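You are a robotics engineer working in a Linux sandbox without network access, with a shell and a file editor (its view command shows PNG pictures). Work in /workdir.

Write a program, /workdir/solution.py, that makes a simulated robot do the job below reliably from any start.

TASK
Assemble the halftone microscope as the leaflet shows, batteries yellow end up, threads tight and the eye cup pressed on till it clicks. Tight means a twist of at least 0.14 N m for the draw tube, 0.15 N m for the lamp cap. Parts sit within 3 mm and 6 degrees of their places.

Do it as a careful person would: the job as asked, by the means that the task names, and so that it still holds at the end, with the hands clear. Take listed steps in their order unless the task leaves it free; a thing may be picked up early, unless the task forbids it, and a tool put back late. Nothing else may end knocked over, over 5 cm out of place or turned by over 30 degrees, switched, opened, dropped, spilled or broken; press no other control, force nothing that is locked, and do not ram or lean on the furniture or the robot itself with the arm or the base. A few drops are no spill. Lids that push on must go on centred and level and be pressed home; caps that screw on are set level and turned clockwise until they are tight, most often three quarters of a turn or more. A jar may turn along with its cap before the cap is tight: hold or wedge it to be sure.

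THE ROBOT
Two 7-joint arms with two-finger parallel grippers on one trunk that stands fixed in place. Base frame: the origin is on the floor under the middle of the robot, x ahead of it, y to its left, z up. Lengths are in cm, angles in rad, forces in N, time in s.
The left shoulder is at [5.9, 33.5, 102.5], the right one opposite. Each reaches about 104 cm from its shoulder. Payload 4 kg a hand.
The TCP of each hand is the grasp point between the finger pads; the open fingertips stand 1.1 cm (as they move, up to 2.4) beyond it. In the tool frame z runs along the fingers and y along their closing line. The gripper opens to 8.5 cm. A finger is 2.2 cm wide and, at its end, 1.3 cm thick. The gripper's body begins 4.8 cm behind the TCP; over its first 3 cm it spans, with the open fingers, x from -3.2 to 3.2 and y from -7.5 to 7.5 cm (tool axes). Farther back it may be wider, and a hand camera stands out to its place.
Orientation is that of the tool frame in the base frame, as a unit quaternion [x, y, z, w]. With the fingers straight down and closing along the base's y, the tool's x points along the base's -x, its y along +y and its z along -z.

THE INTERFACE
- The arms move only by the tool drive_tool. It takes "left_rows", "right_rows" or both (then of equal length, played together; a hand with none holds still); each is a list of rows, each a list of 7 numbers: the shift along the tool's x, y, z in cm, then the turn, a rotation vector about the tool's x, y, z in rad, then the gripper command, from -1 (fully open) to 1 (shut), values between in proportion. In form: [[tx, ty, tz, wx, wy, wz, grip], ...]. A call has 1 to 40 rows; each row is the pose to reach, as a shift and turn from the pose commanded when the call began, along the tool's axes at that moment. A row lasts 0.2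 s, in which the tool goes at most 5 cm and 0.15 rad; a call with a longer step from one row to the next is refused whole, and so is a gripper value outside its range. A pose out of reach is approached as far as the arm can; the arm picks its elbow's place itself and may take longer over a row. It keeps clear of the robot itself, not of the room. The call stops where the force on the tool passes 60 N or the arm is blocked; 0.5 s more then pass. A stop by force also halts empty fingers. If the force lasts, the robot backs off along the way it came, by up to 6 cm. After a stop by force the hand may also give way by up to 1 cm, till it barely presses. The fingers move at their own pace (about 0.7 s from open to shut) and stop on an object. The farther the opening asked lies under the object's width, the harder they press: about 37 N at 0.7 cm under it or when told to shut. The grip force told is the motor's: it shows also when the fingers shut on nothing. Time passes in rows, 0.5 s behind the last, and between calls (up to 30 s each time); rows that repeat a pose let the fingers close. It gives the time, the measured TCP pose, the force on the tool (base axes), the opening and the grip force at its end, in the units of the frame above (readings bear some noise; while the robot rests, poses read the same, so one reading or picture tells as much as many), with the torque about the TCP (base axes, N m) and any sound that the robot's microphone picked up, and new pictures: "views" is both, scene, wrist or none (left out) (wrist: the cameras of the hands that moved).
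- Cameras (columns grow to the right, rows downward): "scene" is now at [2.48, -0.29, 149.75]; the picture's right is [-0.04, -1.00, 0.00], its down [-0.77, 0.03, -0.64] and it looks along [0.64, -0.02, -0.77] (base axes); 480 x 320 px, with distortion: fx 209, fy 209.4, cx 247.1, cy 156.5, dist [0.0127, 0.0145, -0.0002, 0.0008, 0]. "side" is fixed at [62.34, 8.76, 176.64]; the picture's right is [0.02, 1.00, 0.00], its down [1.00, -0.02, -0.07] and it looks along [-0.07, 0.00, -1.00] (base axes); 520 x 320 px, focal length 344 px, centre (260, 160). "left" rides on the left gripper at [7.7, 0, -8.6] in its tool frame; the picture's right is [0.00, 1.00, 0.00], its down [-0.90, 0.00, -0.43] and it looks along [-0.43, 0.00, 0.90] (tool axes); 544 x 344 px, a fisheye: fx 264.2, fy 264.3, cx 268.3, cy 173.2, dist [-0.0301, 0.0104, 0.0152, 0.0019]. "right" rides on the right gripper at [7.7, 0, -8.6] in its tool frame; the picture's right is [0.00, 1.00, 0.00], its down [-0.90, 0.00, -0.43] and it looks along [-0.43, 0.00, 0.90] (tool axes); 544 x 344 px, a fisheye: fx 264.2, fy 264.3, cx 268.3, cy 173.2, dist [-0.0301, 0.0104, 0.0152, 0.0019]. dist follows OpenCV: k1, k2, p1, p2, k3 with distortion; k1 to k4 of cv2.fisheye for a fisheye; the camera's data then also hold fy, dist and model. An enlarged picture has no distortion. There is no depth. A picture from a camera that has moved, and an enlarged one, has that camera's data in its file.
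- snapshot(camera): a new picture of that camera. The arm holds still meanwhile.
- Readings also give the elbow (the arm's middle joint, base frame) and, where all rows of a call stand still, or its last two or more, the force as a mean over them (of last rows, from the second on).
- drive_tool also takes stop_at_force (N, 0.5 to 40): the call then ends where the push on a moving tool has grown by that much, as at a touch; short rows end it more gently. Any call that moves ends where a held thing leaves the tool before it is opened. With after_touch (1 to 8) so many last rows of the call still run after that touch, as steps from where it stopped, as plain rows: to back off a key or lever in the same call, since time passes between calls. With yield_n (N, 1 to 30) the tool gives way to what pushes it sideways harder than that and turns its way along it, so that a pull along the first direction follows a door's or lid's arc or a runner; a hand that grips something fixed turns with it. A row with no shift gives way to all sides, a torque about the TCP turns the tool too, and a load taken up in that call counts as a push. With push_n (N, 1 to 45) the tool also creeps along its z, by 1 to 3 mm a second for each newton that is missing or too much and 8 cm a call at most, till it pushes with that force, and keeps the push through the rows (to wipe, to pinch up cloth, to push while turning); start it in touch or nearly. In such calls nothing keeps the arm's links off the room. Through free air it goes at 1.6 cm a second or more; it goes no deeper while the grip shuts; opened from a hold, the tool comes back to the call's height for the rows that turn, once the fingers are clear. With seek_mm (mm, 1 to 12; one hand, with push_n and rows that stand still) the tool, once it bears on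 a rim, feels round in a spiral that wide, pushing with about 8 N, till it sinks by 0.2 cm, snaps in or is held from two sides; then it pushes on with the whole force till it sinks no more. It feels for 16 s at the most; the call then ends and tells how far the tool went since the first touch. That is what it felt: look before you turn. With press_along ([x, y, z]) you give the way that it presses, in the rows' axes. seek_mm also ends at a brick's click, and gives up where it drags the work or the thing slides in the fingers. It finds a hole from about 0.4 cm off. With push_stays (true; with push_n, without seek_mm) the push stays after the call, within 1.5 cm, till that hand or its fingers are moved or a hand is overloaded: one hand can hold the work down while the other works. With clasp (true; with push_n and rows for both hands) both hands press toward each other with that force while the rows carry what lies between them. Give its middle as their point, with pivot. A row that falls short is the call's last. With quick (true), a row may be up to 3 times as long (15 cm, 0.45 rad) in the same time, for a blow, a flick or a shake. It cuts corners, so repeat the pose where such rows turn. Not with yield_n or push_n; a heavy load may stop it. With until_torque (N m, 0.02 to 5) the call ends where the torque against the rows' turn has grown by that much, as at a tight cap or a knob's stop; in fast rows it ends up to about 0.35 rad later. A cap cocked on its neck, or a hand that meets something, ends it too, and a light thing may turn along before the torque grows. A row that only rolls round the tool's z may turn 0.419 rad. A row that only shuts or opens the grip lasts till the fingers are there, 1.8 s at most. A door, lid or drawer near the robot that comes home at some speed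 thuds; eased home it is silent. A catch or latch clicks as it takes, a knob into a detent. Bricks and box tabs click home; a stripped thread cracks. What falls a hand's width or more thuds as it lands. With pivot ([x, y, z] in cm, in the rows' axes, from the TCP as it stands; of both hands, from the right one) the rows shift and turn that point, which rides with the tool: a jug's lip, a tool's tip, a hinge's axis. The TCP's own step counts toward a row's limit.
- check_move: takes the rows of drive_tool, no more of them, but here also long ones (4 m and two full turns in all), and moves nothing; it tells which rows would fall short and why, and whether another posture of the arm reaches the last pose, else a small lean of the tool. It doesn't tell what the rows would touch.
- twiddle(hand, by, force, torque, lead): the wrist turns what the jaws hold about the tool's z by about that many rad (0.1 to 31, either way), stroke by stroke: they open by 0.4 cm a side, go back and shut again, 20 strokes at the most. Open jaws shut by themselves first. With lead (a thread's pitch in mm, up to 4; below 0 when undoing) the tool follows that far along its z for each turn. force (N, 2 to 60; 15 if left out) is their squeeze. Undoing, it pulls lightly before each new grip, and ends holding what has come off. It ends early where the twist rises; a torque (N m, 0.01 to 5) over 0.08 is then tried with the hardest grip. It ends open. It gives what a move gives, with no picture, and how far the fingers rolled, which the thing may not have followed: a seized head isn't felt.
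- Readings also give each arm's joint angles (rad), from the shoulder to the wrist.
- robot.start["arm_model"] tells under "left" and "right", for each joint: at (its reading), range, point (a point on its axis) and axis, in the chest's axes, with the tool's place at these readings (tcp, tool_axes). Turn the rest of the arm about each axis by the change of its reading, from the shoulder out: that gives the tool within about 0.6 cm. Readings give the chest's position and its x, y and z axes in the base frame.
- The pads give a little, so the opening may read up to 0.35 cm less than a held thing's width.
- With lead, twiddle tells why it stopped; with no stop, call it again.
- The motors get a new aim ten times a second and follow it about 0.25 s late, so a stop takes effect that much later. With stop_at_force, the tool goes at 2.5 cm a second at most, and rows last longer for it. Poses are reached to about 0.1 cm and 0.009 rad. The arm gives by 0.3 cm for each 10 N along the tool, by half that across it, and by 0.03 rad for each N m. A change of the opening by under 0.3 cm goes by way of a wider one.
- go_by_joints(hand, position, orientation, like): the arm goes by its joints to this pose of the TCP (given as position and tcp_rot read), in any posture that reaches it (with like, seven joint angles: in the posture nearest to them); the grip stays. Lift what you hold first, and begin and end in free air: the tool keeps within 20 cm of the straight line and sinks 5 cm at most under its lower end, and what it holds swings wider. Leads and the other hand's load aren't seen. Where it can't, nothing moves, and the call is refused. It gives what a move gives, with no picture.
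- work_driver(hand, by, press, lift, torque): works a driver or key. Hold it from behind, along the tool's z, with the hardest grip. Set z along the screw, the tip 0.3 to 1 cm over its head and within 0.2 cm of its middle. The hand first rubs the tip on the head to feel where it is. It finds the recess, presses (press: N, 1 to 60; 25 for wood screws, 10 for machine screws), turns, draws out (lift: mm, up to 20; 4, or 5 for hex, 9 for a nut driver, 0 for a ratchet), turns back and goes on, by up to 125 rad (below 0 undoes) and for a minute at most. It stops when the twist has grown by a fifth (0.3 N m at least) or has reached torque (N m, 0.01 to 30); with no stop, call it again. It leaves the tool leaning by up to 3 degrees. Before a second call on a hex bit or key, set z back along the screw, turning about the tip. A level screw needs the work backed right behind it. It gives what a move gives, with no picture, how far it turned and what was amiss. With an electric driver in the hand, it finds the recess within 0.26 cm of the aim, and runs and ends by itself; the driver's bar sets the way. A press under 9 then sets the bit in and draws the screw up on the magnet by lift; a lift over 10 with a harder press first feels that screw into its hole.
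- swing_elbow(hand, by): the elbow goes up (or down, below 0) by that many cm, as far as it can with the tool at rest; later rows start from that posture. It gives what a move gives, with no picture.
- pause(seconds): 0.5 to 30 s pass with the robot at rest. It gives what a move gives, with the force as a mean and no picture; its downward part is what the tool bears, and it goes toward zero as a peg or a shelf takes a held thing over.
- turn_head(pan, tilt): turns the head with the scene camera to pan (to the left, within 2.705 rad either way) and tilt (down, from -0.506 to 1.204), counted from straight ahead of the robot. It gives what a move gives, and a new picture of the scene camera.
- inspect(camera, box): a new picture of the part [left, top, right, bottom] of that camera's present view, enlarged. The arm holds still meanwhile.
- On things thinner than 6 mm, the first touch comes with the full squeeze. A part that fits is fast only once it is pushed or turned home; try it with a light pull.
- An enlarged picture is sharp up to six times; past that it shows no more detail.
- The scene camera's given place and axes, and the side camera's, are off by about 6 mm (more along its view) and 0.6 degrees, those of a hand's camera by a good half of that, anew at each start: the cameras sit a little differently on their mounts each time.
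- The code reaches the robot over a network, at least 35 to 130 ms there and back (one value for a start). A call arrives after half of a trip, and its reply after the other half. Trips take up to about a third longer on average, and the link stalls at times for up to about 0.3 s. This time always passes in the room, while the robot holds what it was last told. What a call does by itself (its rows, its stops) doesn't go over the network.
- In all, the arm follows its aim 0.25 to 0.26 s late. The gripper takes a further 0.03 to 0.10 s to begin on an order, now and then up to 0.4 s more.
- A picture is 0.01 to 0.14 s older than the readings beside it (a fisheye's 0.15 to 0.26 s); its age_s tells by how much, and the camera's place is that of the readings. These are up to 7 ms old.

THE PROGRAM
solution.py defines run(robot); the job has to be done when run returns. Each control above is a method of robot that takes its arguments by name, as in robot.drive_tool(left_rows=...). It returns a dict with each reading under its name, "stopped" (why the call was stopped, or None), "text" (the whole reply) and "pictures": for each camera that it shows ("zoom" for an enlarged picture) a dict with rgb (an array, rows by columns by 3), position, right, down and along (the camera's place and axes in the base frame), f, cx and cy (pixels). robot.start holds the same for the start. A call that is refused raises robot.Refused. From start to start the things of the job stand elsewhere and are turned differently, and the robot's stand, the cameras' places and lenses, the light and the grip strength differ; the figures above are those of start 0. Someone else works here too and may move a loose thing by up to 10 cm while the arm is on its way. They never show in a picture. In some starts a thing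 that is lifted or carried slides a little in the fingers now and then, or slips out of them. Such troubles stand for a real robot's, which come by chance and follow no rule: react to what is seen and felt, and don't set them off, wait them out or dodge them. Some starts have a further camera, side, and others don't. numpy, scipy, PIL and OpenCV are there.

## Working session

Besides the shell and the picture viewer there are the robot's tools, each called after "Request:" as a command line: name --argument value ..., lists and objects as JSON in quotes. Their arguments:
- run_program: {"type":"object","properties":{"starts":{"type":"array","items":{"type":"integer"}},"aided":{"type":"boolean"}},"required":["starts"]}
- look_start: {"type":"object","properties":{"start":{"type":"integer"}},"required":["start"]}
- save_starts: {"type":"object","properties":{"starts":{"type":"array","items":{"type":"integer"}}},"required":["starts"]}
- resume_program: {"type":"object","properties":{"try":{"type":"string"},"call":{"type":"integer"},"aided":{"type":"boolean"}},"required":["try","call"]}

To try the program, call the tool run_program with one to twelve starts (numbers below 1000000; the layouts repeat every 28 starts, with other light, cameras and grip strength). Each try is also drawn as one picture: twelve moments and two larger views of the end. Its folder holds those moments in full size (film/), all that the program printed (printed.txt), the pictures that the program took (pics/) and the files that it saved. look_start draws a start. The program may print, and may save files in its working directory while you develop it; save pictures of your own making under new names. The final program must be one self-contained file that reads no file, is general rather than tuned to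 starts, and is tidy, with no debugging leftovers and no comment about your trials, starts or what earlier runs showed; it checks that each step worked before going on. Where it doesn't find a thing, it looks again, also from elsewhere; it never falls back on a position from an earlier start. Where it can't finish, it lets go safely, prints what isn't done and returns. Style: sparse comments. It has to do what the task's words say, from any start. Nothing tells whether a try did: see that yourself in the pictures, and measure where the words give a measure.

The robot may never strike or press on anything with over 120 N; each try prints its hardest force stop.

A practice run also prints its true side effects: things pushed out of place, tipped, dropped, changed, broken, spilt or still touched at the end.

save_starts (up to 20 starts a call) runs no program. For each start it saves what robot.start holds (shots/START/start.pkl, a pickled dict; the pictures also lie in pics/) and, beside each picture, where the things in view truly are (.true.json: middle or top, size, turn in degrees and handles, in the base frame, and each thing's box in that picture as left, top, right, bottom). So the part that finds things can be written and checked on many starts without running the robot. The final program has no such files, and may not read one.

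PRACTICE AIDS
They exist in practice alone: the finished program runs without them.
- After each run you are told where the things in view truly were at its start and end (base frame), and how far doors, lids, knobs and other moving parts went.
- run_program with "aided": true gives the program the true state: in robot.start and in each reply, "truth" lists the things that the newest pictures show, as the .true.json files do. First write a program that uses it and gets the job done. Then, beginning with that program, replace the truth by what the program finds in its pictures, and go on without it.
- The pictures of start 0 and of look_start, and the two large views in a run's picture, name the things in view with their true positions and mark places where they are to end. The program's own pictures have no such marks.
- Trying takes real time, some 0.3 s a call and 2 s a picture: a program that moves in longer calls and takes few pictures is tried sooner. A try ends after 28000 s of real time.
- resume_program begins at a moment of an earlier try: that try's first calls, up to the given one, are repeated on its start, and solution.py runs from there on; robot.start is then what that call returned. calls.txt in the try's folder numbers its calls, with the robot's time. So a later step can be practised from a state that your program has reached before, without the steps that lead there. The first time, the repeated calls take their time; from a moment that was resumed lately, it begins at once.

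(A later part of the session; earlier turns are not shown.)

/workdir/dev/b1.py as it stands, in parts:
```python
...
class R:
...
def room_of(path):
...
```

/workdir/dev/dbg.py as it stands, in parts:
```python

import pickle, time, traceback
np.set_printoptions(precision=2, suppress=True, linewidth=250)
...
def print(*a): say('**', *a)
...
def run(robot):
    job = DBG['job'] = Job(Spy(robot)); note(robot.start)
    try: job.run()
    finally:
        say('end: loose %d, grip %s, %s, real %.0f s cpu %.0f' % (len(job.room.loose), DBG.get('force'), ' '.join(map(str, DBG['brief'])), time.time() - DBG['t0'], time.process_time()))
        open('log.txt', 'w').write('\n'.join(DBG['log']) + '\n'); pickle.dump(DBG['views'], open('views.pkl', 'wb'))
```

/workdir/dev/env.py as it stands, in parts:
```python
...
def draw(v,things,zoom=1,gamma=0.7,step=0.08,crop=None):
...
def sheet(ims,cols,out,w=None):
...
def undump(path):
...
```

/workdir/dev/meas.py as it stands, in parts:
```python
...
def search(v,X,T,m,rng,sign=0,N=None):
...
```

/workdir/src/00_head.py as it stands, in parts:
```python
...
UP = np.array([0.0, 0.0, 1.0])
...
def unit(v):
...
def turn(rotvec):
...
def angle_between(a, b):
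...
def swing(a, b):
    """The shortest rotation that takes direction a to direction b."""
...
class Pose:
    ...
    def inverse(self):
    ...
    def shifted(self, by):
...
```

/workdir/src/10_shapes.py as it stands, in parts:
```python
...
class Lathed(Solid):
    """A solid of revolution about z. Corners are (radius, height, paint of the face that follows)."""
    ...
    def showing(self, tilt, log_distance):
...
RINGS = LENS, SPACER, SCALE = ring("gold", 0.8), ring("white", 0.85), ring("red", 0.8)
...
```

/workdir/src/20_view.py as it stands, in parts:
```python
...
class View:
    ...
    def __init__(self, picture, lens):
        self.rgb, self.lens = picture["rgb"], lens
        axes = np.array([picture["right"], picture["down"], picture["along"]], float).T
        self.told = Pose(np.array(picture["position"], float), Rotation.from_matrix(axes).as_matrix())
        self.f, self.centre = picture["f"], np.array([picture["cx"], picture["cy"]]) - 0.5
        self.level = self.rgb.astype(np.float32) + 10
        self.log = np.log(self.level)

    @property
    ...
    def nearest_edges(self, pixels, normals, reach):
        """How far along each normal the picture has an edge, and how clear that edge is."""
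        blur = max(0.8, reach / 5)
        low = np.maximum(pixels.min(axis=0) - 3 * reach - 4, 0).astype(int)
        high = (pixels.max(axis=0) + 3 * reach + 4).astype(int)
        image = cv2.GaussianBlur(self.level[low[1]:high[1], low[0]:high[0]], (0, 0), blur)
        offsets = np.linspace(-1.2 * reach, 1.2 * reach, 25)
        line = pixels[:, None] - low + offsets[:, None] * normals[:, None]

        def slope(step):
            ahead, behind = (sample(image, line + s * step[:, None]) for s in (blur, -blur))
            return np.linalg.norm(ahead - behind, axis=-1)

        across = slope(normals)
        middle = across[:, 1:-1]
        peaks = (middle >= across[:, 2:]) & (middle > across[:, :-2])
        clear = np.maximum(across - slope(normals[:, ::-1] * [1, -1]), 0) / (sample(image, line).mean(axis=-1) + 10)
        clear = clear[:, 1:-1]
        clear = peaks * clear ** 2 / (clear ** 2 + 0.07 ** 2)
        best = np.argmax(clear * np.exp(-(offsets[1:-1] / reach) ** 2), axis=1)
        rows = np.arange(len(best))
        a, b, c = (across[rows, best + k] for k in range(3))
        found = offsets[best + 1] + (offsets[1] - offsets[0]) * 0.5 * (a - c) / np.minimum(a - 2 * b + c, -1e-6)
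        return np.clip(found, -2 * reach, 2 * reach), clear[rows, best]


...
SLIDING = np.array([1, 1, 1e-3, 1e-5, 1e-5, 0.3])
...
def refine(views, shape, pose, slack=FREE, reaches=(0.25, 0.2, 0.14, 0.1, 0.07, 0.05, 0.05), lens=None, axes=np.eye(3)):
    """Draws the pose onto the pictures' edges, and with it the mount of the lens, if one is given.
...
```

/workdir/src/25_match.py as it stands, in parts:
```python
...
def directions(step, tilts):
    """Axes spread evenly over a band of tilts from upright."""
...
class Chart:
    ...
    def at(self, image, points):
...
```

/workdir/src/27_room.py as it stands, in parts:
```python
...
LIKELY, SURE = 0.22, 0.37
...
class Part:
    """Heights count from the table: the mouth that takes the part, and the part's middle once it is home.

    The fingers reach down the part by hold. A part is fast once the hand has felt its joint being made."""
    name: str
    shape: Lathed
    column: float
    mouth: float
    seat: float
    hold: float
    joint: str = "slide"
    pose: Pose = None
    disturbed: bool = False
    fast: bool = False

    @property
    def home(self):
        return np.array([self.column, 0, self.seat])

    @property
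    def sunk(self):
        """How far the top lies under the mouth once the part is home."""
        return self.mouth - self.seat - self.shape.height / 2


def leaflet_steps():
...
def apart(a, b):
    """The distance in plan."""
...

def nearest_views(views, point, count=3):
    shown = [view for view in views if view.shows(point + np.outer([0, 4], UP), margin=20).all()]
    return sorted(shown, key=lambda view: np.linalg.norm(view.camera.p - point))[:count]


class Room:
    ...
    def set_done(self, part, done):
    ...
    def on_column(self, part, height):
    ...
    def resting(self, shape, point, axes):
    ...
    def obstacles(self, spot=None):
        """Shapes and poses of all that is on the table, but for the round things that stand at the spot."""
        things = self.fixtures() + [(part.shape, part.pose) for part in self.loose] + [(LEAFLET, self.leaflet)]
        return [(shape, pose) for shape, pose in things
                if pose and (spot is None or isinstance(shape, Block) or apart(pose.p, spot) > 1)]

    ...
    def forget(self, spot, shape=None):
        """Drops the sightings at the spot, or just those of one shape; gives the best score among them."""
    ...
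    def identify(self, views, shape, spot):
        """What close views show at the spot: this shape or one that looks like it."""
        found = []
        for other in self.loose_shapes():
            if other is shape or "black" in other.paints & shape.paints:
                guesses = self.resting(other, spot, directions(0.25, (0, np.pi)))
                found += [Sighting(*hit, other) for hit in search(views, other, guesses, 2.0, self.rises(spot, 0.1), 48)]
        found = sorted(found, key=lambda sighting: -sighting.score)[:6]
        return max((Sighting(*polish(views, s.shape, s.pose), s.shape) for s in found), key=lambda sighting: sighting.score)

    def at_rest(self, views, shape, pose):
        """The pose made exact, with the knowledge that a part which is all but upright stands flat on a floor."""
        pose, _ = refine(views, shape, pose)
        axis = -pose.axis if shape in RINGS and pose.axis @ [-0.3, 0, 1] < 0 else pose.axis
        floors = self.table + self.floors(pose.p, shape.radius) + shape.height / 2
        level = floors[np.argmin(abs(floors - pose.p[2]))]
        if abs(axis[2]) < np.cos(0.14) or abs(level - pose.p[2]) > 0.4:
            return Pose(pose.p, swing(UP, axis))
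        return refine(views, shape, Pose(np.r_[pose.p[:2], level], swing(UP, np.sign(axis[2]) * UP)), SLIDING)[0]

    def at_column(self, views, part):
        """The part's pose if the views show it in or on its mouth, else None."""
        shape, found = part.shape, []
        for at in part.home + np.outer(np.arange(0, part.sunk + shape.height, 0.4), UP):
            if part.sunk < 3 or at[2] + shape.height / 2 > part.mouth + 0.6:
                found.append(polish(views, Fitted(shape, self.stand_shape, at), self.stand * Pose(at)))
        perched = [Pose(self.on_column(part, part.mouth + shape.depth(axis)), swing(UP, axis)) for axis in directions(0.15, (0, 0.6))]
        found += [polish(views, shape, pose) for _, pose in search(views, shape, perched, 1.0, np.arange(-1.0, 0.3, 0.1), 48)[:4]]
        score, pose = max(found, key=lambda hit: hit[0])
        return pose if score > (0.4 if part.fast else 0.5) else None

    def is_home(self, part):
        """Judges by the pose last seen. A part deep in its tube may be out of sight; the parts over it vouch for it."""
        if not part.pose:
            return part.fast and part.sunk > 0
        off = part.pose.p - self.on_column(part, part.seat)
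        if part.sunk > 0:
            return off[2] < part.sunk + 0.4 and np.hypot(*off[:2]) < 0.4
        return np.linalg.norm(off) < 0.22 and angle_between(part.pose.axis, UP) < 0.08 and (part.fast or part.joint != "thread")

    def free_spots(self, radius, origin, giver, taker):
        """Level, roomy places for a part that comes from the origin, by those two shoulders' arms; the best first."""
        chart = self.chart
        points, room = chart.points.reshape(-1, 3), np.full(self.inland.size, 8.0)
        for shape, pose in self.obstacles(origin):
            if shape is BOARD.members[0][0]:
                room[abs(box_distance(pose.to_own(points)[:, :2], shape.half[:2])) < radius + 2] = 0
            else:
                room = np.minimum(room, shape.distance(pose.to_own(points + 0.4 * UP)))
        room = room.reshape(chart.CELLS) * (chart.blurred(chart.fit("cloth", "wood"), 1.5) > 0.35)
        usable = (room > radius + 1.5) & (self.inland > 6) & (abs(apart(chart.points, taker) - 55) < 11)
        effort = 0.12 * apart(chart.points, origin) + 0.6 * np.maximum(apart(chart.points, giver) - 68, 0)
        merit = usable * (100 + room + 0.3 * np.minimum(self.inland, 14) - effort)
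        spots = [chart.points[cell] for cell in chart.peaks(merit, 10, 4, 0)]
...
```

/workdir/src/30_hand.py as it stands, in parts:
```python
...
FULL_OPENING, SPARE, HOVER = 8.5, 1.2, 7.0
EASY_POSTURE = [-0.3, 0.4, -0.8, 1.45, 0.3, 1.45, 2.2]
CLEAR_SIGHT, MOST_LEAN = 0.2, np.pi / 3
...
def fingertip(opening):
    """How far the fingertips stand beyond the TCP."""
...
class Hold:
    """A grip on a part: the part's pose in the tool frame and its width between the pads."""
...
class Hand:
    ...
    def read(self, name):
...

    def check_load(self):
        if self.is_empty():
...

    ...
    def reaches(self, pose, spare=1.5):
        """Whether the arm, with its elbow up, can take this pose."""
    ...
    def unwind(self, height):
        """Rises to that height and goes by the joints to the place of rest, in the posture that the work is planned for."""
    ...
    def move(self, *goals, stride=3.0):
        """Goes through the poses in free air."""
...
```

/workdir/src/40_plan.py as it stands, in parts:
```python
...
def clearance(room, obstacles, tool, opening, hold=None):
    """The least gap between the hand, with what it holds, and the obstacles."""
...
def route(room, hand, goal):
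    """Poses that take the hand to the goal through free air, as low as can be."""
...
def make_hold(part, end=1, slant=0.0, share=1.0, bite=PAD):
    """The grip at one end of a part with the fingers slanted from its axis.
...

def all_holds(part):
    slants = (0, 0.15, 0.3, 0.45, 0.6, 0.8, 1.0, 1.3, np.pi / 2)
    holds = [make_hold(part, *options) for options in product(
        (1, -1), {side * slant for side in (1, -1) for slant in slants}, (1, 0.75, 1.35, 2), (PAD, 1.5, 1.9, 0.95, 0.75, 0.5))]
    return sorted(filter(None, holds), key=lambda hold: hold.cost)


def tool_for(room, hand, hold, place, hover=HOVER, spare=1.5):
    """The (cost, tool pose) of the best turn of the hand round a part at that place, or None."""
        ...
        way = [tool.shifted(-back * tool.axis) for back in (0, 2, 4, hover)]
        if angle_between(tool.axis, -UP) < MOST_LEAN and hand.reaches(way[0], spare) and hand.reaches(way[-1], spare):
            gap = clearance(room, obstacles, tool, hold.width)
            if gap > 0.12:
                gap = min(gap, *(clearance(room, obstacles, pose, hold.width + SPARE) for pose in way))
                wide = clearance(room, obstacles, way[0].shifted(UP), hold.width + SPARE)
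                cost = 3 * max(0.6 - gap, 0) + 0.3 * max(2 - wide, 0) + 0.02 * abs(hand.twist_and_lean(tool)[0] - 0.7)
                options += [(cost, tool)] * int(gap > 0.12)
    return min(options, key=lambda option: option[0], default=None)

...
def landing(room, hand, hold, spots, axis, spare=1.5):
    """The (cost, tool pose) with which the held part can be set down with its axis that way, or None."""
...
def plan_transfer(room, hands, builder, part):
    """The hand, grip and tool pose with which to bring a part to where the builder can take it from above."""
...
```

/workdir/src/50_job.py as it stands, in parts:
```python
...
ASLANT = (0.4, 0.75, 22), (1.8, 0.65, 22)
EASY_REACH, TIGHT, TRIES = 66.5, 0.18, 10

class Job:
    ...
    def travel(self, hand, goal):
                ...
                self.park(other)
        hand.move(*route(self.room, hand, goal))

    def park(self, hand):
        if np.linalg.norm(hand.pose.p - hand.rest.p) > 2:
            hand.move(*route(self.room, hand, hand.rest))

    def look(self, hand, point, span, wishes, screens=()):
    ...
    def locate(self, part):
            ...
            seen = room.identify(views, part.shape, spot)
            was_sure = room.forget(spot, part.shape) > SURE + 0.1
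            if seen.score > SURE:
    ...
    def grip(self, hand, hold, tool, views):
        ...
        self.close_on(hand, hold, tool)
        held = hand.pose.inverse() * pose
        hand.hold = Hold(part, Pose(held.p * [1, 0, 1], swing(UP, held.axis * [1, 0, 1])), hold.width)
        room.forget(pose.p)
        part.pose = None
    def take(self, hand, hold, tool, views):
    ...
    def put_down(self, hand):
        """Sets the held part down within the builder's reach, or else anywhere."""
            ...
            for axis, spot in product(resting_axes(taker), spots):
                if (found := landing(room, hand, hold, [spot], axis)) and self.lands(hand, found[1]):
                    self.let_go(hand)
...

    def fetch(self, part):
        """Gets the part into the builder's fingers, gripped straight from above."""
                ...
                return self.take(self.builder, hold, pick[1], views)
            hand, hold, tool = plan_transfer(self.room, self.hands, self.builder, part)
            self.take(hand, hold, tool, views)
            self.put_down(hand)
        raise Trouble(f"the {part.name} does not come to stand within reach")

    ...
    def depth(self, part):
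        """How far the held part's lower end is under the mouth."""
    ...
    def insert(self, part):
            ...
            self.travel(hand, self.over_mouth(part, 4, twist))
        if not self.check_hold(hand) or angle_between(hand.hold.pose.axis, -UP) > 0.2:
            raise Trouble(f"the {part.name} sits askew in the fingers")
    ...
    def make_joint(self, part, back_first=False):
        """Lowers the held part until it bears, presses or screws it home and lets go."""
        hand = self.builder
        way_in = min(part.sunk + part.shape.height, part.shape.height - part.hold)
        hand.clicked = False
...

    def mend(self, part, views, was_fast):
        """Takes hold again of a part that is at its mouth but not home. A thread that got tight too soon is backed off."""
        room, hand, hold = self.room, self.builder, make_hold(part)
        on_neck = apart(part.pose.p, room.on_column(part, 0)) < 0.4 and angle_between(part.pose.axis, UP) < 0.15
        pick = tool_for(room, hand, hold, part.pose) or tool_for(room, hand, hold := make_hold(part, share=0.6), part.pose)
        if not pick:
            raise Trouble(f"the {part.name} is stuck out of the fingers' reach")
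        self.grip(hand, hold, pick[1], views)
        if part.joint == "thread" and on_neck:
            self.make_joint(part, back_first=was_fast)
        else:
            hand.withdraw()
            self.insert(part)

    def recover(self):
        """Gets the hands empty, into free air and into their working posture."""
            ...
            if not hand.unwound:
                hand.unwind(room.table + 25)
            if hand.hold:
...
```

```bash
cd /workdir; rm -rf src_bak4; cp -r src src_bak4; python - <<'EOF'
def sub(path, old, new):
    s=open(path).read(); assert s.count(old)==1,(path,old,s.count(old)); open(path,'w').write(s.replace(old,new))
V='src/20_view.py'; R='src/27_room.py'; H='src/30_hand.py'; P='src/40_plan.py'; J='src/50_job.py'
sub(V,'''        self.level = self.rgb.astype(np.float32) + 10
        self.log = np.log(self.level)
''','''
    @property
    def log(self):
        return np.log(np.arange(256, dtype=np.float32) + 10)[self.rgb]
''')
sub(V,'self.level[low[1]:high[1], low[0]:high[0]]','self.rgb[low[1]:high[1], low[0]:high[0]] + np.float32(10)')
sub(R,'''        """Shapes and poses of all that is on the table, but for the round things that stand at the spot."""''',
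'''        """Shapes and poses of all that is on the table, but for the round thing whose middle is at the spot."""''')
sub(R,'isinstance(shape, Block) or apart(pose.p, spot) > 1)]','isinstance(shape, Block) or np.linalg.norm(pose.p - spot) > 0.5)]')
sub(R,'(part.fast or part.joint != "thread")','(part.fast or part.joint == "slide")')
sub(R,'''        perched = [Pose(self.on_column(part, part.mouth + shape.depth(axis)), swing(UP, axis)) for axis in directions(0.15, (0, 0.6))]
        found += [polish(views, shape, pose) for _, pose in search(views, shape, perched, 1.0, np.arange(-1.0, 0.3, 0.1), 48)[:4]]
''','''        perched = [Pose(self.on_column(part, part.mouth + shape.depth(axis)), swing(UP, axis))
                   for axis in directions(0.2, (0, np.pi / 2 if shape in RINGS else np.pi))]
        for _, pose in search(views, shape, perched, 1.0, np.arange(-1.3, 0.3, 0.1), 48)[:5]:
            found.append(polish(views, shape, pose))
''')
sub(H,'''    def check_load(self):''','''    @property
    def contorted(self):
        return np.abs(np.subtract(self.read("joint angles"), EASY_POSTURE))[[0, 2]].max() > 1.5

    @property
    def overhang(self):
        """How far the held part stands out beyond the fingertips."""
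        return self.hold.pose.p[2] + self.hold.part.shape.height / 2 - fingertip(self.hold.width)

    def check_load(self):''')
sub(J,'''        hand.move(*route(self.room, hand, goal))

    def park(self, hand):
        if np.linalg.norm(hand.pose.p - hand.rest.p) > 2:
            hand.move(*route(self.room, hand, hand.rest))
''','''        self.go(hand, goal)

    def go(self, hand, goal):
        if hand.contorted and not hand.hold:
            hand.unwind(self.room.table + HEADROOM)
        hand.move(*route(self.room, hand, goal))

    def park(self, hand):
        if np.linalg.norm(hand.pose.p - hand.rest.p) > 2:
            self.go(hand, hand.rest)
''')
sub(J,'hand.unwind(room.table + 25)','hand.unwind(room.table + HEADROOM)')
sub(J,'EASY_REACH, TIGHT, TRIES = 66.5, 0.18, 10','EASY_REACH, HEADROOM, TIGHT, TRIES = 66.5, 25.0, 0.18, 12')
sub(J,'was_sure = room.forget(spot, part.shape) > SURE + 0.1','was_sure = room.forget(spot, part.shape) == 1')
sub(J,'landing(room, hand, hold, [spot], axis)','landing(room, hand, hold, [spot + 0.25 * UP], axis)')
sub(J,'angle_between(hand.hold.pose.axis, -UP) > 0.2:','angle_between(hand.hold.pose.axis, -UP) > 0.2 or hand.overhang < 0.45:')
sub(J,'way_in = min(part.sunk + part.shape.height, part.shape.height - part.hold)','way_in = min(part.sunk + part.shape.height, hand.overhang)')
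s=open(J).read()
a=s.index('    def mend(self'); b=s.index('    def recover(self):')
s=s[:a]+'''    def mend(self, part, views, was_fast):
        """Goes on with a part that is in line with its mouth but not home, or else takes it off.

        A thread that got tight too soon is backed off first."""
        room, hold = self.room, make_hold(part)
        in_line = apart(part.pose.p, room.on_column(part, 0)) < 0.3 and angle_between(part.pose.axis, UP) < 0.15
        if in_line and (pick := tool_for(room, self.builder, hold, part.pose)):
            self.grip(self.builder, hold, pick[1], views)
            self.make_joint(part, back_first=was_fast)
        else:
            self.transfer(part, views)

'''+s[b:]
s=s.replace('''            hand, hold, tool = plan_transfer(self.room, self.hands, self.builder, part)
            self.take(hand, hold, tool, views)
            self.put_down(hand)
''','''            self.transfer(part, views)
''').replace('''    def fetch(self, part):''','''    def transfer(self, part, views):
        hand, hold, tool = plan_transfer(self.room, self.hands, self.builder, part)
        self.take(hand, hold, tool, views)
        self.put_down(hand)

    def fetch(self, part):''')
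open(J,'w').write(s)
EOF
grep -n "\.level\|\.log" src/*.py dev/dbg.py | head
cat > dev/d2.py <<'EOF'
exec(open('/workdir/dev/b1.py').read().split('def one')[0])
path='runs/026_start7/views.pkl'
r=room_of(path); H=[Hand(R,k,dict(R.start)) for k in ('left','right')]; b=H[1]
ims=[]
for e in [e for e in undump(path) if e['tag']=='seat'][:3]:
    r.stand=Pose(*e['stand']); p=r.parts[0]; S=[]; _p=polish
    def polish(*a,**k):
        x=_p(*a,**k); S.append(round(x[0],2)); return x
    t0=time.time(); pose=r.at_column(e['views'],p); polish=_p
    print(S,pose and (pose.p,np.degrees(angle_between(pose.axis,UP))),e['truth']['objective lens'][0]['centre'],time.time()-t0)
    ims+=[draw(v,[(LENS,pose)],crop=150) for v in e['views']]
sheet(ims,4,'v/a.png')
p.pose=pose
h,hold,tool=plan_transfer(r,H,b,p); print(h.side,hold.cost,angle_between(hold.pose.axis,-UP),tool.p,tool.axis)
EOF
OMP_NUM_THREADS=1 python dev/d2.py
```

```text
src/10_shapes.py:73:        return turn(np.arctan2(eye[1], eye[0]) * UP), *self.showing(round(tilt * 25) / 25, round(np.log(distance) * 5) / 5)
src/20_view.py:30:        return np.log(np.arange(256, dtype=np.float32) + 10)[self.rgb]
src/25_match.py:35:        log = sample(cv2.GaussianBlur(view.log, (0, 0), max(0.6, 0.5 / self.zoom)), grid)
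src/25_match.py:155:        self.tones = np.array([sample(cv2.GaussianBlur(tone_of(view.log), (0, 0), 1.0), view.project(self.points))
src/40_plan.py:85:    cost = 2 * abs(slant) + 0.3 * abs(np.log(share)) + 0.3 * abs(bite - PAD) + 1.5 * max(0.9 - contact, 0)
[np.float64(0.22), np.float64(0.25), np.float64(0.24), np.float64(0.26), np.float64(0.28), np.float64(0.3), np.float64(0.33), np.float64(0.3), np.float64(0.35), np.float64(0.36), np.float64(0.63), np.float64(0.65), np.float64(0.65), np.float64(0.65), np.float64(0.49)] (array([ 63.833, -15.607,  81.981]), np.float64(52.44039694819636)) [63.8, -15.6, 81.9] 7.9282546043396
[np.float64(0.22), np.float64(0.24), np.float64(0.26), np.float64(0.25), np.float64(0.3), np.float64(0.31), np.float64(0.33), np.float64(0.31), np.float64(0.36), np.float64(0.37), np.float64(0.68), np.float64(0.64), np.float64(0.68), np.float64(0.68), np.float64(0.52)] (array([ 63.826, -15.62 ,  82.01 ]), np.float64(52.465394370533836)) [63.8, -15.6, 81.9] 4.780862331390381
[np.float64(0.22), np.float64(0.25), np.float64(0.24), np.float64(0.26), np.float64(0.27), np.float64(0.3), np.float64(0.31), np.float64(0.3), np.float64(0.35), np.float64(0.35), np.float64(0.62), np.float64(0.64), np.float64(0.64), np.float64(0.64), np.float64(0.49)] (array([ 63.827, -15.626,  81.97 ]), np.float64(52.35752551531246)) [63.8, -15.6, 81.9] 4.815752983093262
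right 2.395 0.7999999999999999 [ 62.482 -15.613  84.254] [ 0.114 -0.001 -0.994]
```

```bash
cd /workdir; python - <<'EOF'
def sub(path, old, new):
    s=open(path).read(); assert s.count(old)==1,(path,old,s.count(old)); open(path,'w').write(s.replace(old,new))
R='src/27_room.py'
sub(R,'''def nearest_views(''','''def attitudes(shape, step):
    """The ways that a shape's axis may point. Of a ring's like ends, the one toward the hands counts as its top."""
    return [axis for axis in directions(step, (0, np.pi)) if shape not in RINGS or axis @ [-0.3, 0, 1] > 0]


def nearest_views(''')
sub(R,'self.resting(other, spot, directions(0.25, (0, np.pi)))','self.resting(other, spot, attitudes(other, 0.25))')
sub(R,'''swing(UP, axis))
                   for axis in directions(0.2, (0, np.pi / 2 if shape in RINGS else np.pi))]''','''swing(UP, axis)) for axis in attitudes(shape, 0.2)]''')
sub(R,'''        axis = -pose.axis if shape in RINGS and pose.axis @ [-0.3, 0, 1] < 0 else pose.axis
''','')
sub(R,'''        if abs(axis[2]) < np.cos(0.14) or abs(level - pose.p[2]) > 0.4:
            return Pose(pose.p, swing(UP, axis))
        return refine(views, shape, Pose(np.r_[pose.p[:2], level], swing(UP, np.sign(axis[2]) * UP)), SLIDING)[0]''',
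'''        if abs(pose.axis[2]) < np.cos(0.14) or abs(level - pose.p[2]) > 0.4:
            return pose
        return refine(views, shape, Pose(np.r_[pose.p[:2], level], swing(UP, np.sign(pose.axis[2]) * UP)), SLIDING)[0]''')
EOF
cat > dev/c4.py <<'EOF'
exec(open('/workdir/dev/env.py').read())
import multiprocessing as mp
def one(path):
    global polish
    out=[]; _p=polish
    for e in undump(path):
        if e['tag']!='seat': continue
        for dn in (0,1):
            n=e['n']+dn
            if n>8 or n==6 and dn: continue
            if dn and not last_ok: continue
            r=Room(); r.stand=Pose(*e['stand']); r.table=r.stand.p[2]
            for q in r.parts[:n]: r.set_done(q,True)
            p=r.parts[n]; p.fast=True; S=[]
            def polish(*a,**k):
                x=_p(*a,**k); S.append(x[0]); return x
            p.pose=r.at_column(e['views'],p); polish=_p
            if not dn: last_ok=r.is_home(p) and (p.pose or n==6)
            out.append((p.name,'next' if dn else 'home' if last_ok else 'not',round(float(max(S[:-5] or [0])),2),round(float(max(S[-5:])),2)))
    return out
with mp.Pool(2) as pool: A=sum(pool.map(one,sys.argv[1:]),[])
for k in sorted({a[:2] for a in A}): print(k,' '.join('%.2f/%.2f'%a[2:] for a in A if a[:2]==k))
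EOF
OMP_NUM_THREADS=1 timeout 575 python dev/c4.py runs/025_start{11,16,42,10}/views.pkl runs/024_start{4,9}/views.pkl
```

```text
('draw tube', 'home') 0.63/0.63 0.61/0.61 0.58/0.58 0.59/0.59 0.58/0.53 0.61/0.62
('draw tube', 'next') 0.09/0.14 0.10/0.15 0.10/0.13 0.09/0.14 0.07/0.13 0.08/0.14
('eye cup', 'home') 0.74/0.73 0.74/0.72 0.72/0.71 0.72/0.71 0.74/0.73 0.74/0.73 0.73/0.72 0.74/0.74 0.73/0.72 0.70/0.70 0.73/0.72 0.73/0.72
('eye cup', 'next') 0.03/0.06 0.02/0.06 0.04/0.06 0.03/0.06 0.02/0.06 0.02/0.06
('eyepiece', 'home') 0.76/0.32 0.69/0.32 0.71/0.31 0.77/0.34 0.74/0.33 0.76/0.34
('eyepiece', 'next') 0.11/0.20 0.13/0.19 0.12/0.21 0.12/0.19 0.11/0.20 0.12/0.21
('first battery', 'home') 0.31/0.36 0.36/0.37 0.37/0.36 0.34/0.35 0.30/0.38
('first battery', 'not') 0.35/0.42
('lamp cap', 'home') 0.64/0.64 0.62/0.62 0.63/0.63 0.63/0.63 0.60/0.61 0.62/0.62
('lamp cap', 'next') 0.08/0.18 0.11/0.14 0.10/0.18 0.09/0.15 0.11/0.18 0.11/0.16
('lamp cap', 'not') 0.10/0.13
('objective lens', 'home') 0.71/0.34 0.65/0.28 0.72/0.36 0.68/0.37 0.76/0.33 0.68/0.31
('objective lens', 'not') 0.22/0.17
('scale ring', 'home') 0.73/0.53 0.74/0.53 0.76/0.56 0.73/0.54 0.61/0.44 0.67/0.42
('scale ring', 'next') 0.26/0.27 0.25/0.26 0.24/0.27 0.27/0.27 0.24/0.25 0.25/0.25
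('scale ring', 'not') 0.14/0.18 0.13/0.18
('second battery', 'home') 0.44/0.33 0.51/0.35 0.49/0.31 0.51/0.32 0.52/0.29 0.52/0.32
('second battery', 'next') 0.31/0.36 0.34/0.37 0.38/0.36 0.38/0.35 0.32/0.38
('spacer ring', 'home') 0.59/0.42 0.59/0.45 0.56/0.45 0.56/0.46 0.57/0.46 0.59/0.41
('spacer ring', 'next') 0.32/0.36 0.29/0.35 0.34/0.40 0.35/0.40 0.31/0.33 0.31/0.35
('spacer ring', 'not') 0.34/0.38
```

```bash
cd /workdir; sed -i 's/return pose if score > (0.4 if part.fast else 0.5) else None/return pose if score > (0.5 if part.sunk > 0 else 0.36) else None/' src/27_room.py; cat > dev/d3.py <<'EOF'
exec(open('/workdir/dev/b1.py').read().split('def one')[0])
path='runs/026_start12/views.pkl'
r=room_of(path); H=[Hand(R,k,dict(R.start)) for k in ('left','right')]; b=H[1]
for q in r.parts[:5]: r.set_done(q,True)
p=r.parts[5]; p.pose=Pose(np.array([83.25,-16.31,75.83]),swing(UP,unit(np.array([0.21,-0.97,0.08]))))
print(r.leaflet.p,r.table,r.chart.at(r.inland,p.pose.p))
obs=r.obstacles(p.pose.p)
for hold in [make_hold(p,1,s,sh,bi) for s in (np.pi/2,1.3,1.0,0.8) for sh in (1.35,2) for bi in (0.5,0.95)]:
    if not hold: continue
    place=p.pose; toward=np.arctan2(place.axis[1],place.axis[0]); o=[]
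    for spin in np.arange(0,2*np.pi,np.pi/24):
        tool=Pose(place.p,turn(toward*UP)@turn([0,angle_between(UP,place.axis),0])@turn(spin*UP))*hold.pose.inverse()
        if tool.axis[2]<-0.5 and b.reaches(tool) and b.reaches(tool.shifted(-7*tool.axis)):
            o.append('%.0f:%.2f/%.2f'%(np.degrees(spin),clearance(r,obs,tool,hold.width),clearance(r,obs,tool,hold.width+SPARE)))
    print('%.2f'%angle_between(hold.pose.axis,-UP),hold.pose.p,o)
EOF
OMP_NUM_THREADS=1 python dev/d3.py
```

```text
[98.605 -2.466 84.192] 74.0 33.012787
1.57 [-0.615  0.     1.765] ['195:-2.12/-2.12', '202:-1.06/-1.15', '210:-0.58/-0.81', '217:-0.58/-0.80', '225:-0.88/-1.15', '232:-1.95/-1.95']
1.57 [-0.615  0.     1.315] ['195:-2.38/-2.38', '202:-1.37/-1.46', '210:-0.93/-1.16', '217:-0.93/-1.15', '225:-1.20/-1.47', '232:-2.23/-2.23']
1.57 [-0.35   0.     1.765] ['195:-2.08/-2.08', '202:-1.03/-1.12', '210:-0.54/-0.78', '217:-0.60/-0.82', '225:-0.90/-1.17', '232:-1.98/-1.98']
1.57 [-0.35   0.     1.315] ['195:-2.34/-2.34', '202:-1.33/-1.42', '210:-0.89/-1.12', '217:-0.96/-1.18', '225:-1.22/-1.49', '232:-2.25/-2.25']
1.30 [-0.609  0.     2.221] ['195:-2.42/-2.42', '202:-1.39/-1.39', '210:-0.57/-0.81', '217:-0.41/-0.63', '225:-0.74/-0.98', '232:-1.79/-1.79', '240:-2.77/-2.77']
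1.30 [-0.729  0.     1.787] ['195:-2.68/-2.68', '202:-1.70/-1.70', '210:-0.91/-1.16', '217:-0.76/-0.99', '225:-1.06/-1.30', '232:-2.06/-2.06', '240:-3.00/-3.00']
1.30 [-0.354  0.     2.15 ] ['195:-2.39/-2.39', '202:-1.36/-1.36', '210:-0.53/-0.78', '217:-0.43/-0.65', '225:-0.76/-1.00', '232:-1.81/-1.81', '240:-2.80/-2.80']
1.30 [-0.474  0.     1.716] ['195:-2.65/-2.65', '202:-1.66/-1.66', '210:-0.88/-1.12', '217:-0.79/-1.01', '225:-1.08/-1.32', '232:-2.08/-2.08', '240:-3.02/-3.02']
1.00 [-0.563  0.     2.204] ['202:-2.28/-2.28', '210:-1.31/-1.31', '217:-0.79/-1.02', '225:-1.45/-1.45', '232:-2.38/-2.38']
1.00 [-0.097  0.     2.44 ] ['202:-1.94/-1.94', '210:-0.92/-0.92', '217:-0.45/-0.69', '225:-1.15/-1.15', '232:-2.13/-2.13']
1.00 [-0.34   0.     2.061] ['202:-2.25/-2.25', '210:-1.27/-1.27', '217:-0.81/-1.04', '225:-1.47/-1.47', '232:-2.41/-2.41']
0.80 [-0.346  0.     2.346] ['210:-1.86/-1.86', '217:-0.92/-1.06', '225:-1.86/-1.86']
0.80 [0.158 0.    2.484] ['210:-1.47/-1.47', '217:-0.59/-0.72', '225:-1.57/-1.57']
0.80 [-0.156  0.     2.161] ['210:-1.82/-1.82', '217:-0.94/-1.08', '225:-1.88/-1.88']
```

View /workdir/runs/026_start12/film.png

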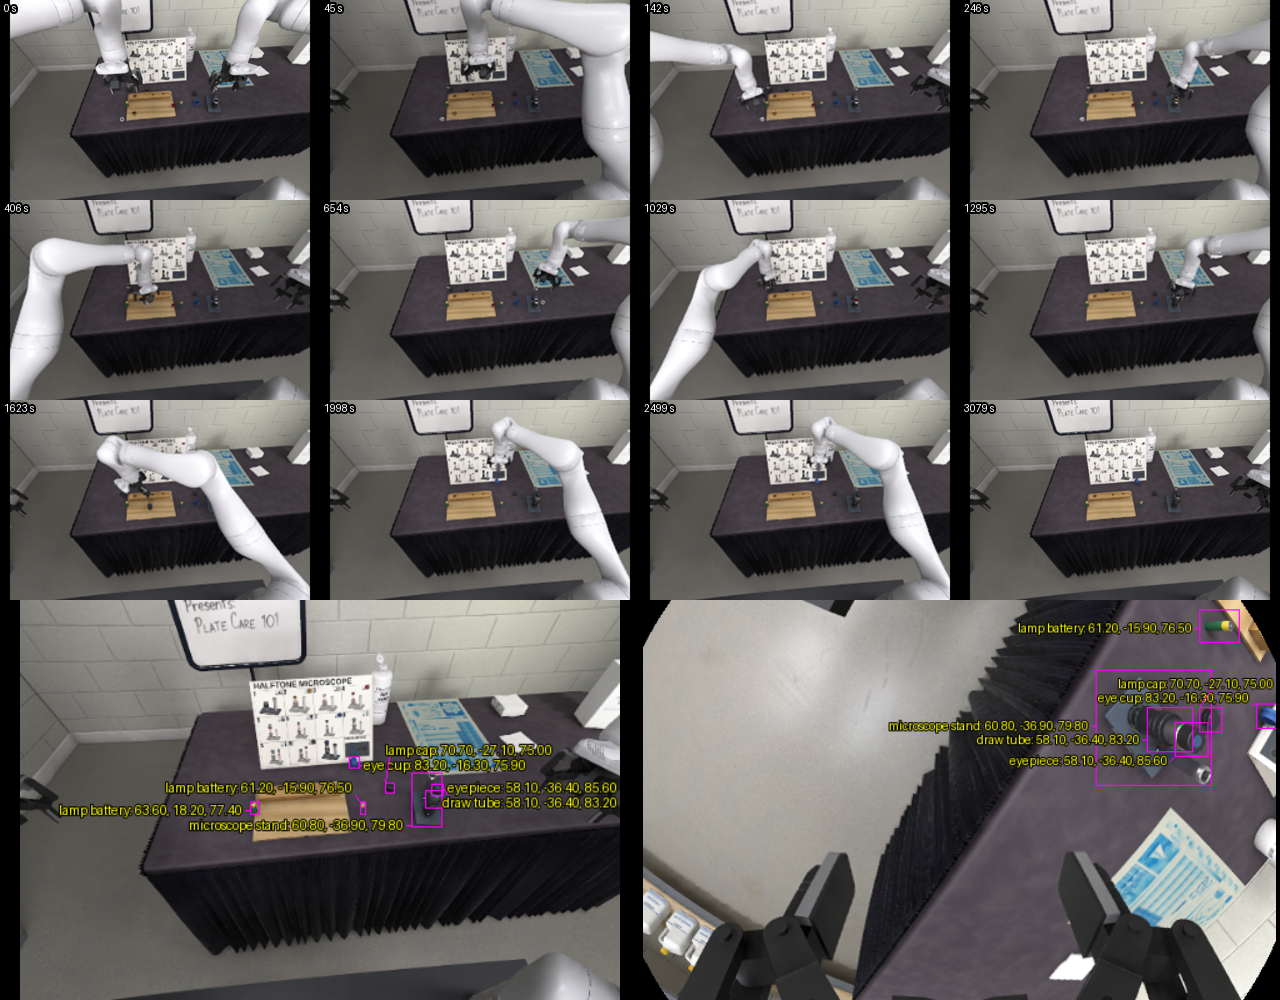

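```bash
cd /workdir; python - <<'EOF'
def sub(path, old, new):
    s=open(path).read(); assert s.count(old)==1,(path,old,s.count(old)); open(path,'w').write(s.replace(old,new))
R='src/27_room.py'; H='src/30_hand.py'; P='src/40_plan.py'; J='src/50_job.py'
sub(P,'''def all_holds(part):''','''def endwise_hold(part, side, share, aside):
    """The grip across both ends, for a part that has rolled up against something."""
    middle = np.array([aside, 0, fingertip(part.shape.height) - share * part.shape.radius])
    return Hold(part, Pose(middle, turn([side * np.pi / 2, 0, 0])), part.shape.height, 4.5 - share + abs(aside))


def all_holds(part):''')
sub(P,'''    return sorted(filter(None, holds)''','''    holds += [endwise_hold(part, *options) for options in product((1, -1), (0.6, 0.3), (0, 0.6, -0.6))]
    return sorted(filter(None, holds)''')
sub(J,'''        held = hand.pose.inverse() * pose
        hand.hold = Hold(part, Pose(held.p * [1, 0, 1], swing(UP, held.axis * [1, 0, 1])), hold.width)
''','''        hand.hold = hold.squared(hand.pose.inverse() * pose)
''')
sub(H,'''< MOST_LEAN

''','''< MOST_LEAN

    def squared(self, pose):
        """This grip on the part at that pose, once the pads have centred it and set it square."""
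        axis = self.pose.axis if abs(self.pose.axis[1]) > 0.9 else pose.axis * [1, 0, 1]
        return Hold(self.part, Pose(pose.p * [1, 0, 1], swing(UP, axis)), self.width)

''')
sub(R,'0.3 * np.minimum(self.inland, 14)','0.5 * np.minimum(self.inland, 14)')
s=open('dev/dbg.py').read()
s=s.replace("import pickle, time, traceback","import pickle, time, traceback, resource").replace("cpu %.0f' % (","cpu %.0f mem %d' % (").replace("time.process_time()))","time.process_time(), resource.getrusage(0).ru_maxrss / 1000))")
open('dev/dbg.py','w').write(s)
EOF
cat > dev/d3.py <<'EOF'
exec(open('/workdir/dev/b1.py').read().split('def one')[0])
import resource
path='runs/026_start12/views.pkl'
r=room_of(path); H=[Hand(R,k,dict(R.start)) for k in ('left','right')]; b=H[1]
print(resource.getrusage(0).ru_maxrss/1000, Lathed.showing.cache_info(), r.chart.views[0].rgb.shape)
def case(job):
    k,pose=job
    for j,q in enumerate(r.parts): r.set_done(q,j<k or j>k and q.pose is None)
    p=r.parts[k]; p.pose=pose; t0=time.time()
    try: h,hold,tool=plan_transfer(r,H,b,p); return p.name,h.side,hold.cost,hold.pose.p,hold.pose.axis,tool.axis,time.time()-t0
    except Trouble as e: return e,time.time()-t0
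J=[(5,Pose(np.array([83.25,-16.31,75.83]),swing(UP,unit(np.array([0.21,-0.97,0.08])))))]
for k in (0,4,6):
    sh=r.parts[k].shape
    J.append((k,r.stand*Pose(np.array([0,4+sh.radius,sh.radius]),swing(UP,np.array([-1.,0,0])))))
J.append((0,r.stand*Pose(np.array([0.45,0,1.7]))))
with mp.Pool(2) as pool:
    for o in pool.imap(case,J): print(o,flush=True)
EOF
OMP_NUM_THREADS=1 timeout 570 python dev/d3.py
```

```text
344.772 CacheInfo(hits=19089, misses=1093, maxsize=None, currsize=1093) (544, 544, 3)
('eye cup', 'right', 4.2, array([0.   , 0.   , 1.831]), array([0., 1., 0.]), array([ 0.503,  0.038, -0.863]), 19.1510488986969)
('objective lens', 'right', 4.8, array([-0.6  ,  0.   ,  2.071]), array([0., 1., 0.]), array([-0.119, -0.697, -0.707]), 18.774368047714233)
('eyepiece', 'right', 4.2, array([0.   , 0.   , 1.823]), array([0., 1., 0.]), array([-0.084, -0.493, -0.866]), 30.575498819351196)
('first battery', 'right', 4.8, array([-0.6  ,  0.   ,  1.891]), array([0., 1., 0.]), array([-0.119, -0.697, -0.707]), 35.168285846710205)
(Trouble('no grip on the objective lens is free'), 37.25177526473999)
```

```bash
cd /workdir && ls && wc -l src/*.py dev/*.py && cat mk.sh && cat dev/plan1.txt
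```

```text
__pycache__
dev
mk.sh
mont.py
pics
runs
shots
solution.py
src
src_bak1
src_bak2
src_bak3
src_bak4
src_old
start0
tr.py
v
    74 src/00_head.py
   201 src/10_shapes.py
   134 src/20_view.py
   216 src/25_match.py
   265 src/27_room.py
   203 src/30_hand.py
   174 src/40_plan.py
   415 src/50_job.py
     3 dev/_plans.py
    37 dev/a1.py
    25 dev/a10.py
    18 dev/a11.py
     9 dev/a12.py
    14 dev/a13.py
    24 dev/a14.py
     3 dev/a15.py
    34 dev/a2.py
    16 dev/a3.py
    34 dev/a4.py
     8 dev/a5.py
     5 dev/a6.py
     8 dev/a7.py
     8 dev/a8.py
    19 dev/a9.py
    32 dev/b1.py
    25 dev/b2.py
     5 dev/b3.py
     8 dev/b4.py
    19 dev/c1.py
    17 dev/c2.py
    20 dev/c3.py
    22 dev/c4.py
    28 dev/d1.py
    14 dev/d2.py
    18 dev/d3.py
   144 dev/dbg.py
    24 dev/e1.py
    48 dev/e2.py
    25 dev/e3.py
   115 dev/env.py
    11 dev/exp1.py
    49 dev/exp2.py
    60 dev/inj.py
     8 dev/lay.py
    51 dev/lib0.py
    48 dev/meas.py
     8 dev/p1.py
     4 dev/plans.py
     6 dev/resume.py
    71 dev/x1.py
    47 dev/x1lib.py
    16 dev/x2.py
    32 dev/x3.py
  2922 total
#!/bin/bash
cat src/*.py "$@" > solution.py && python -m py_compile solution.py && wc -l solution.py
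{
0:[('lay',0,3.0),('aim',1,0.3,0.1),('cut',3),('drop',6,0.3,0.0)],
1:[('lay',1,1.5),('early',3,0.0),('flip',5,3.0)],
2:[('lay',2,0.3),('aim',3,0.25,0.0),('early',5,0.0),('flip',8,1.5)],
4:[('flip',3,3.0),('aim',4,0.3,0.2),('cut',8),('drop',7,0.5,0.5)],
6:[('drop',0,0.5,0.7),('stand',2,-3.0,5.0),('flip',6,4.5),('aim',8,0.0,0.25)],
7:[('early',0,0.6),('drop',3,0.4,0.6),('aim',5,0.3,0.0),('lay',8,4.5)],
10:[('drop',1,1.0,0.0),('cocked',3),('flip',4,1.5),('aim',6,0.25,0.1)],
12:[('aim',0,0.8,0.0),('drop',5,0.9,0.4),('early',8,0.3),('cocked',8)],
16:[('drop',2,0.2,0.8),('drop',4,0.95,0.0),('stand',6,4.0,-4.0),('drop',8,0.3,0.7)],
19:[('lay',3,0.0),('lay',5,1.5),('early',4,0.5),('early',7,0.3)],
}
```

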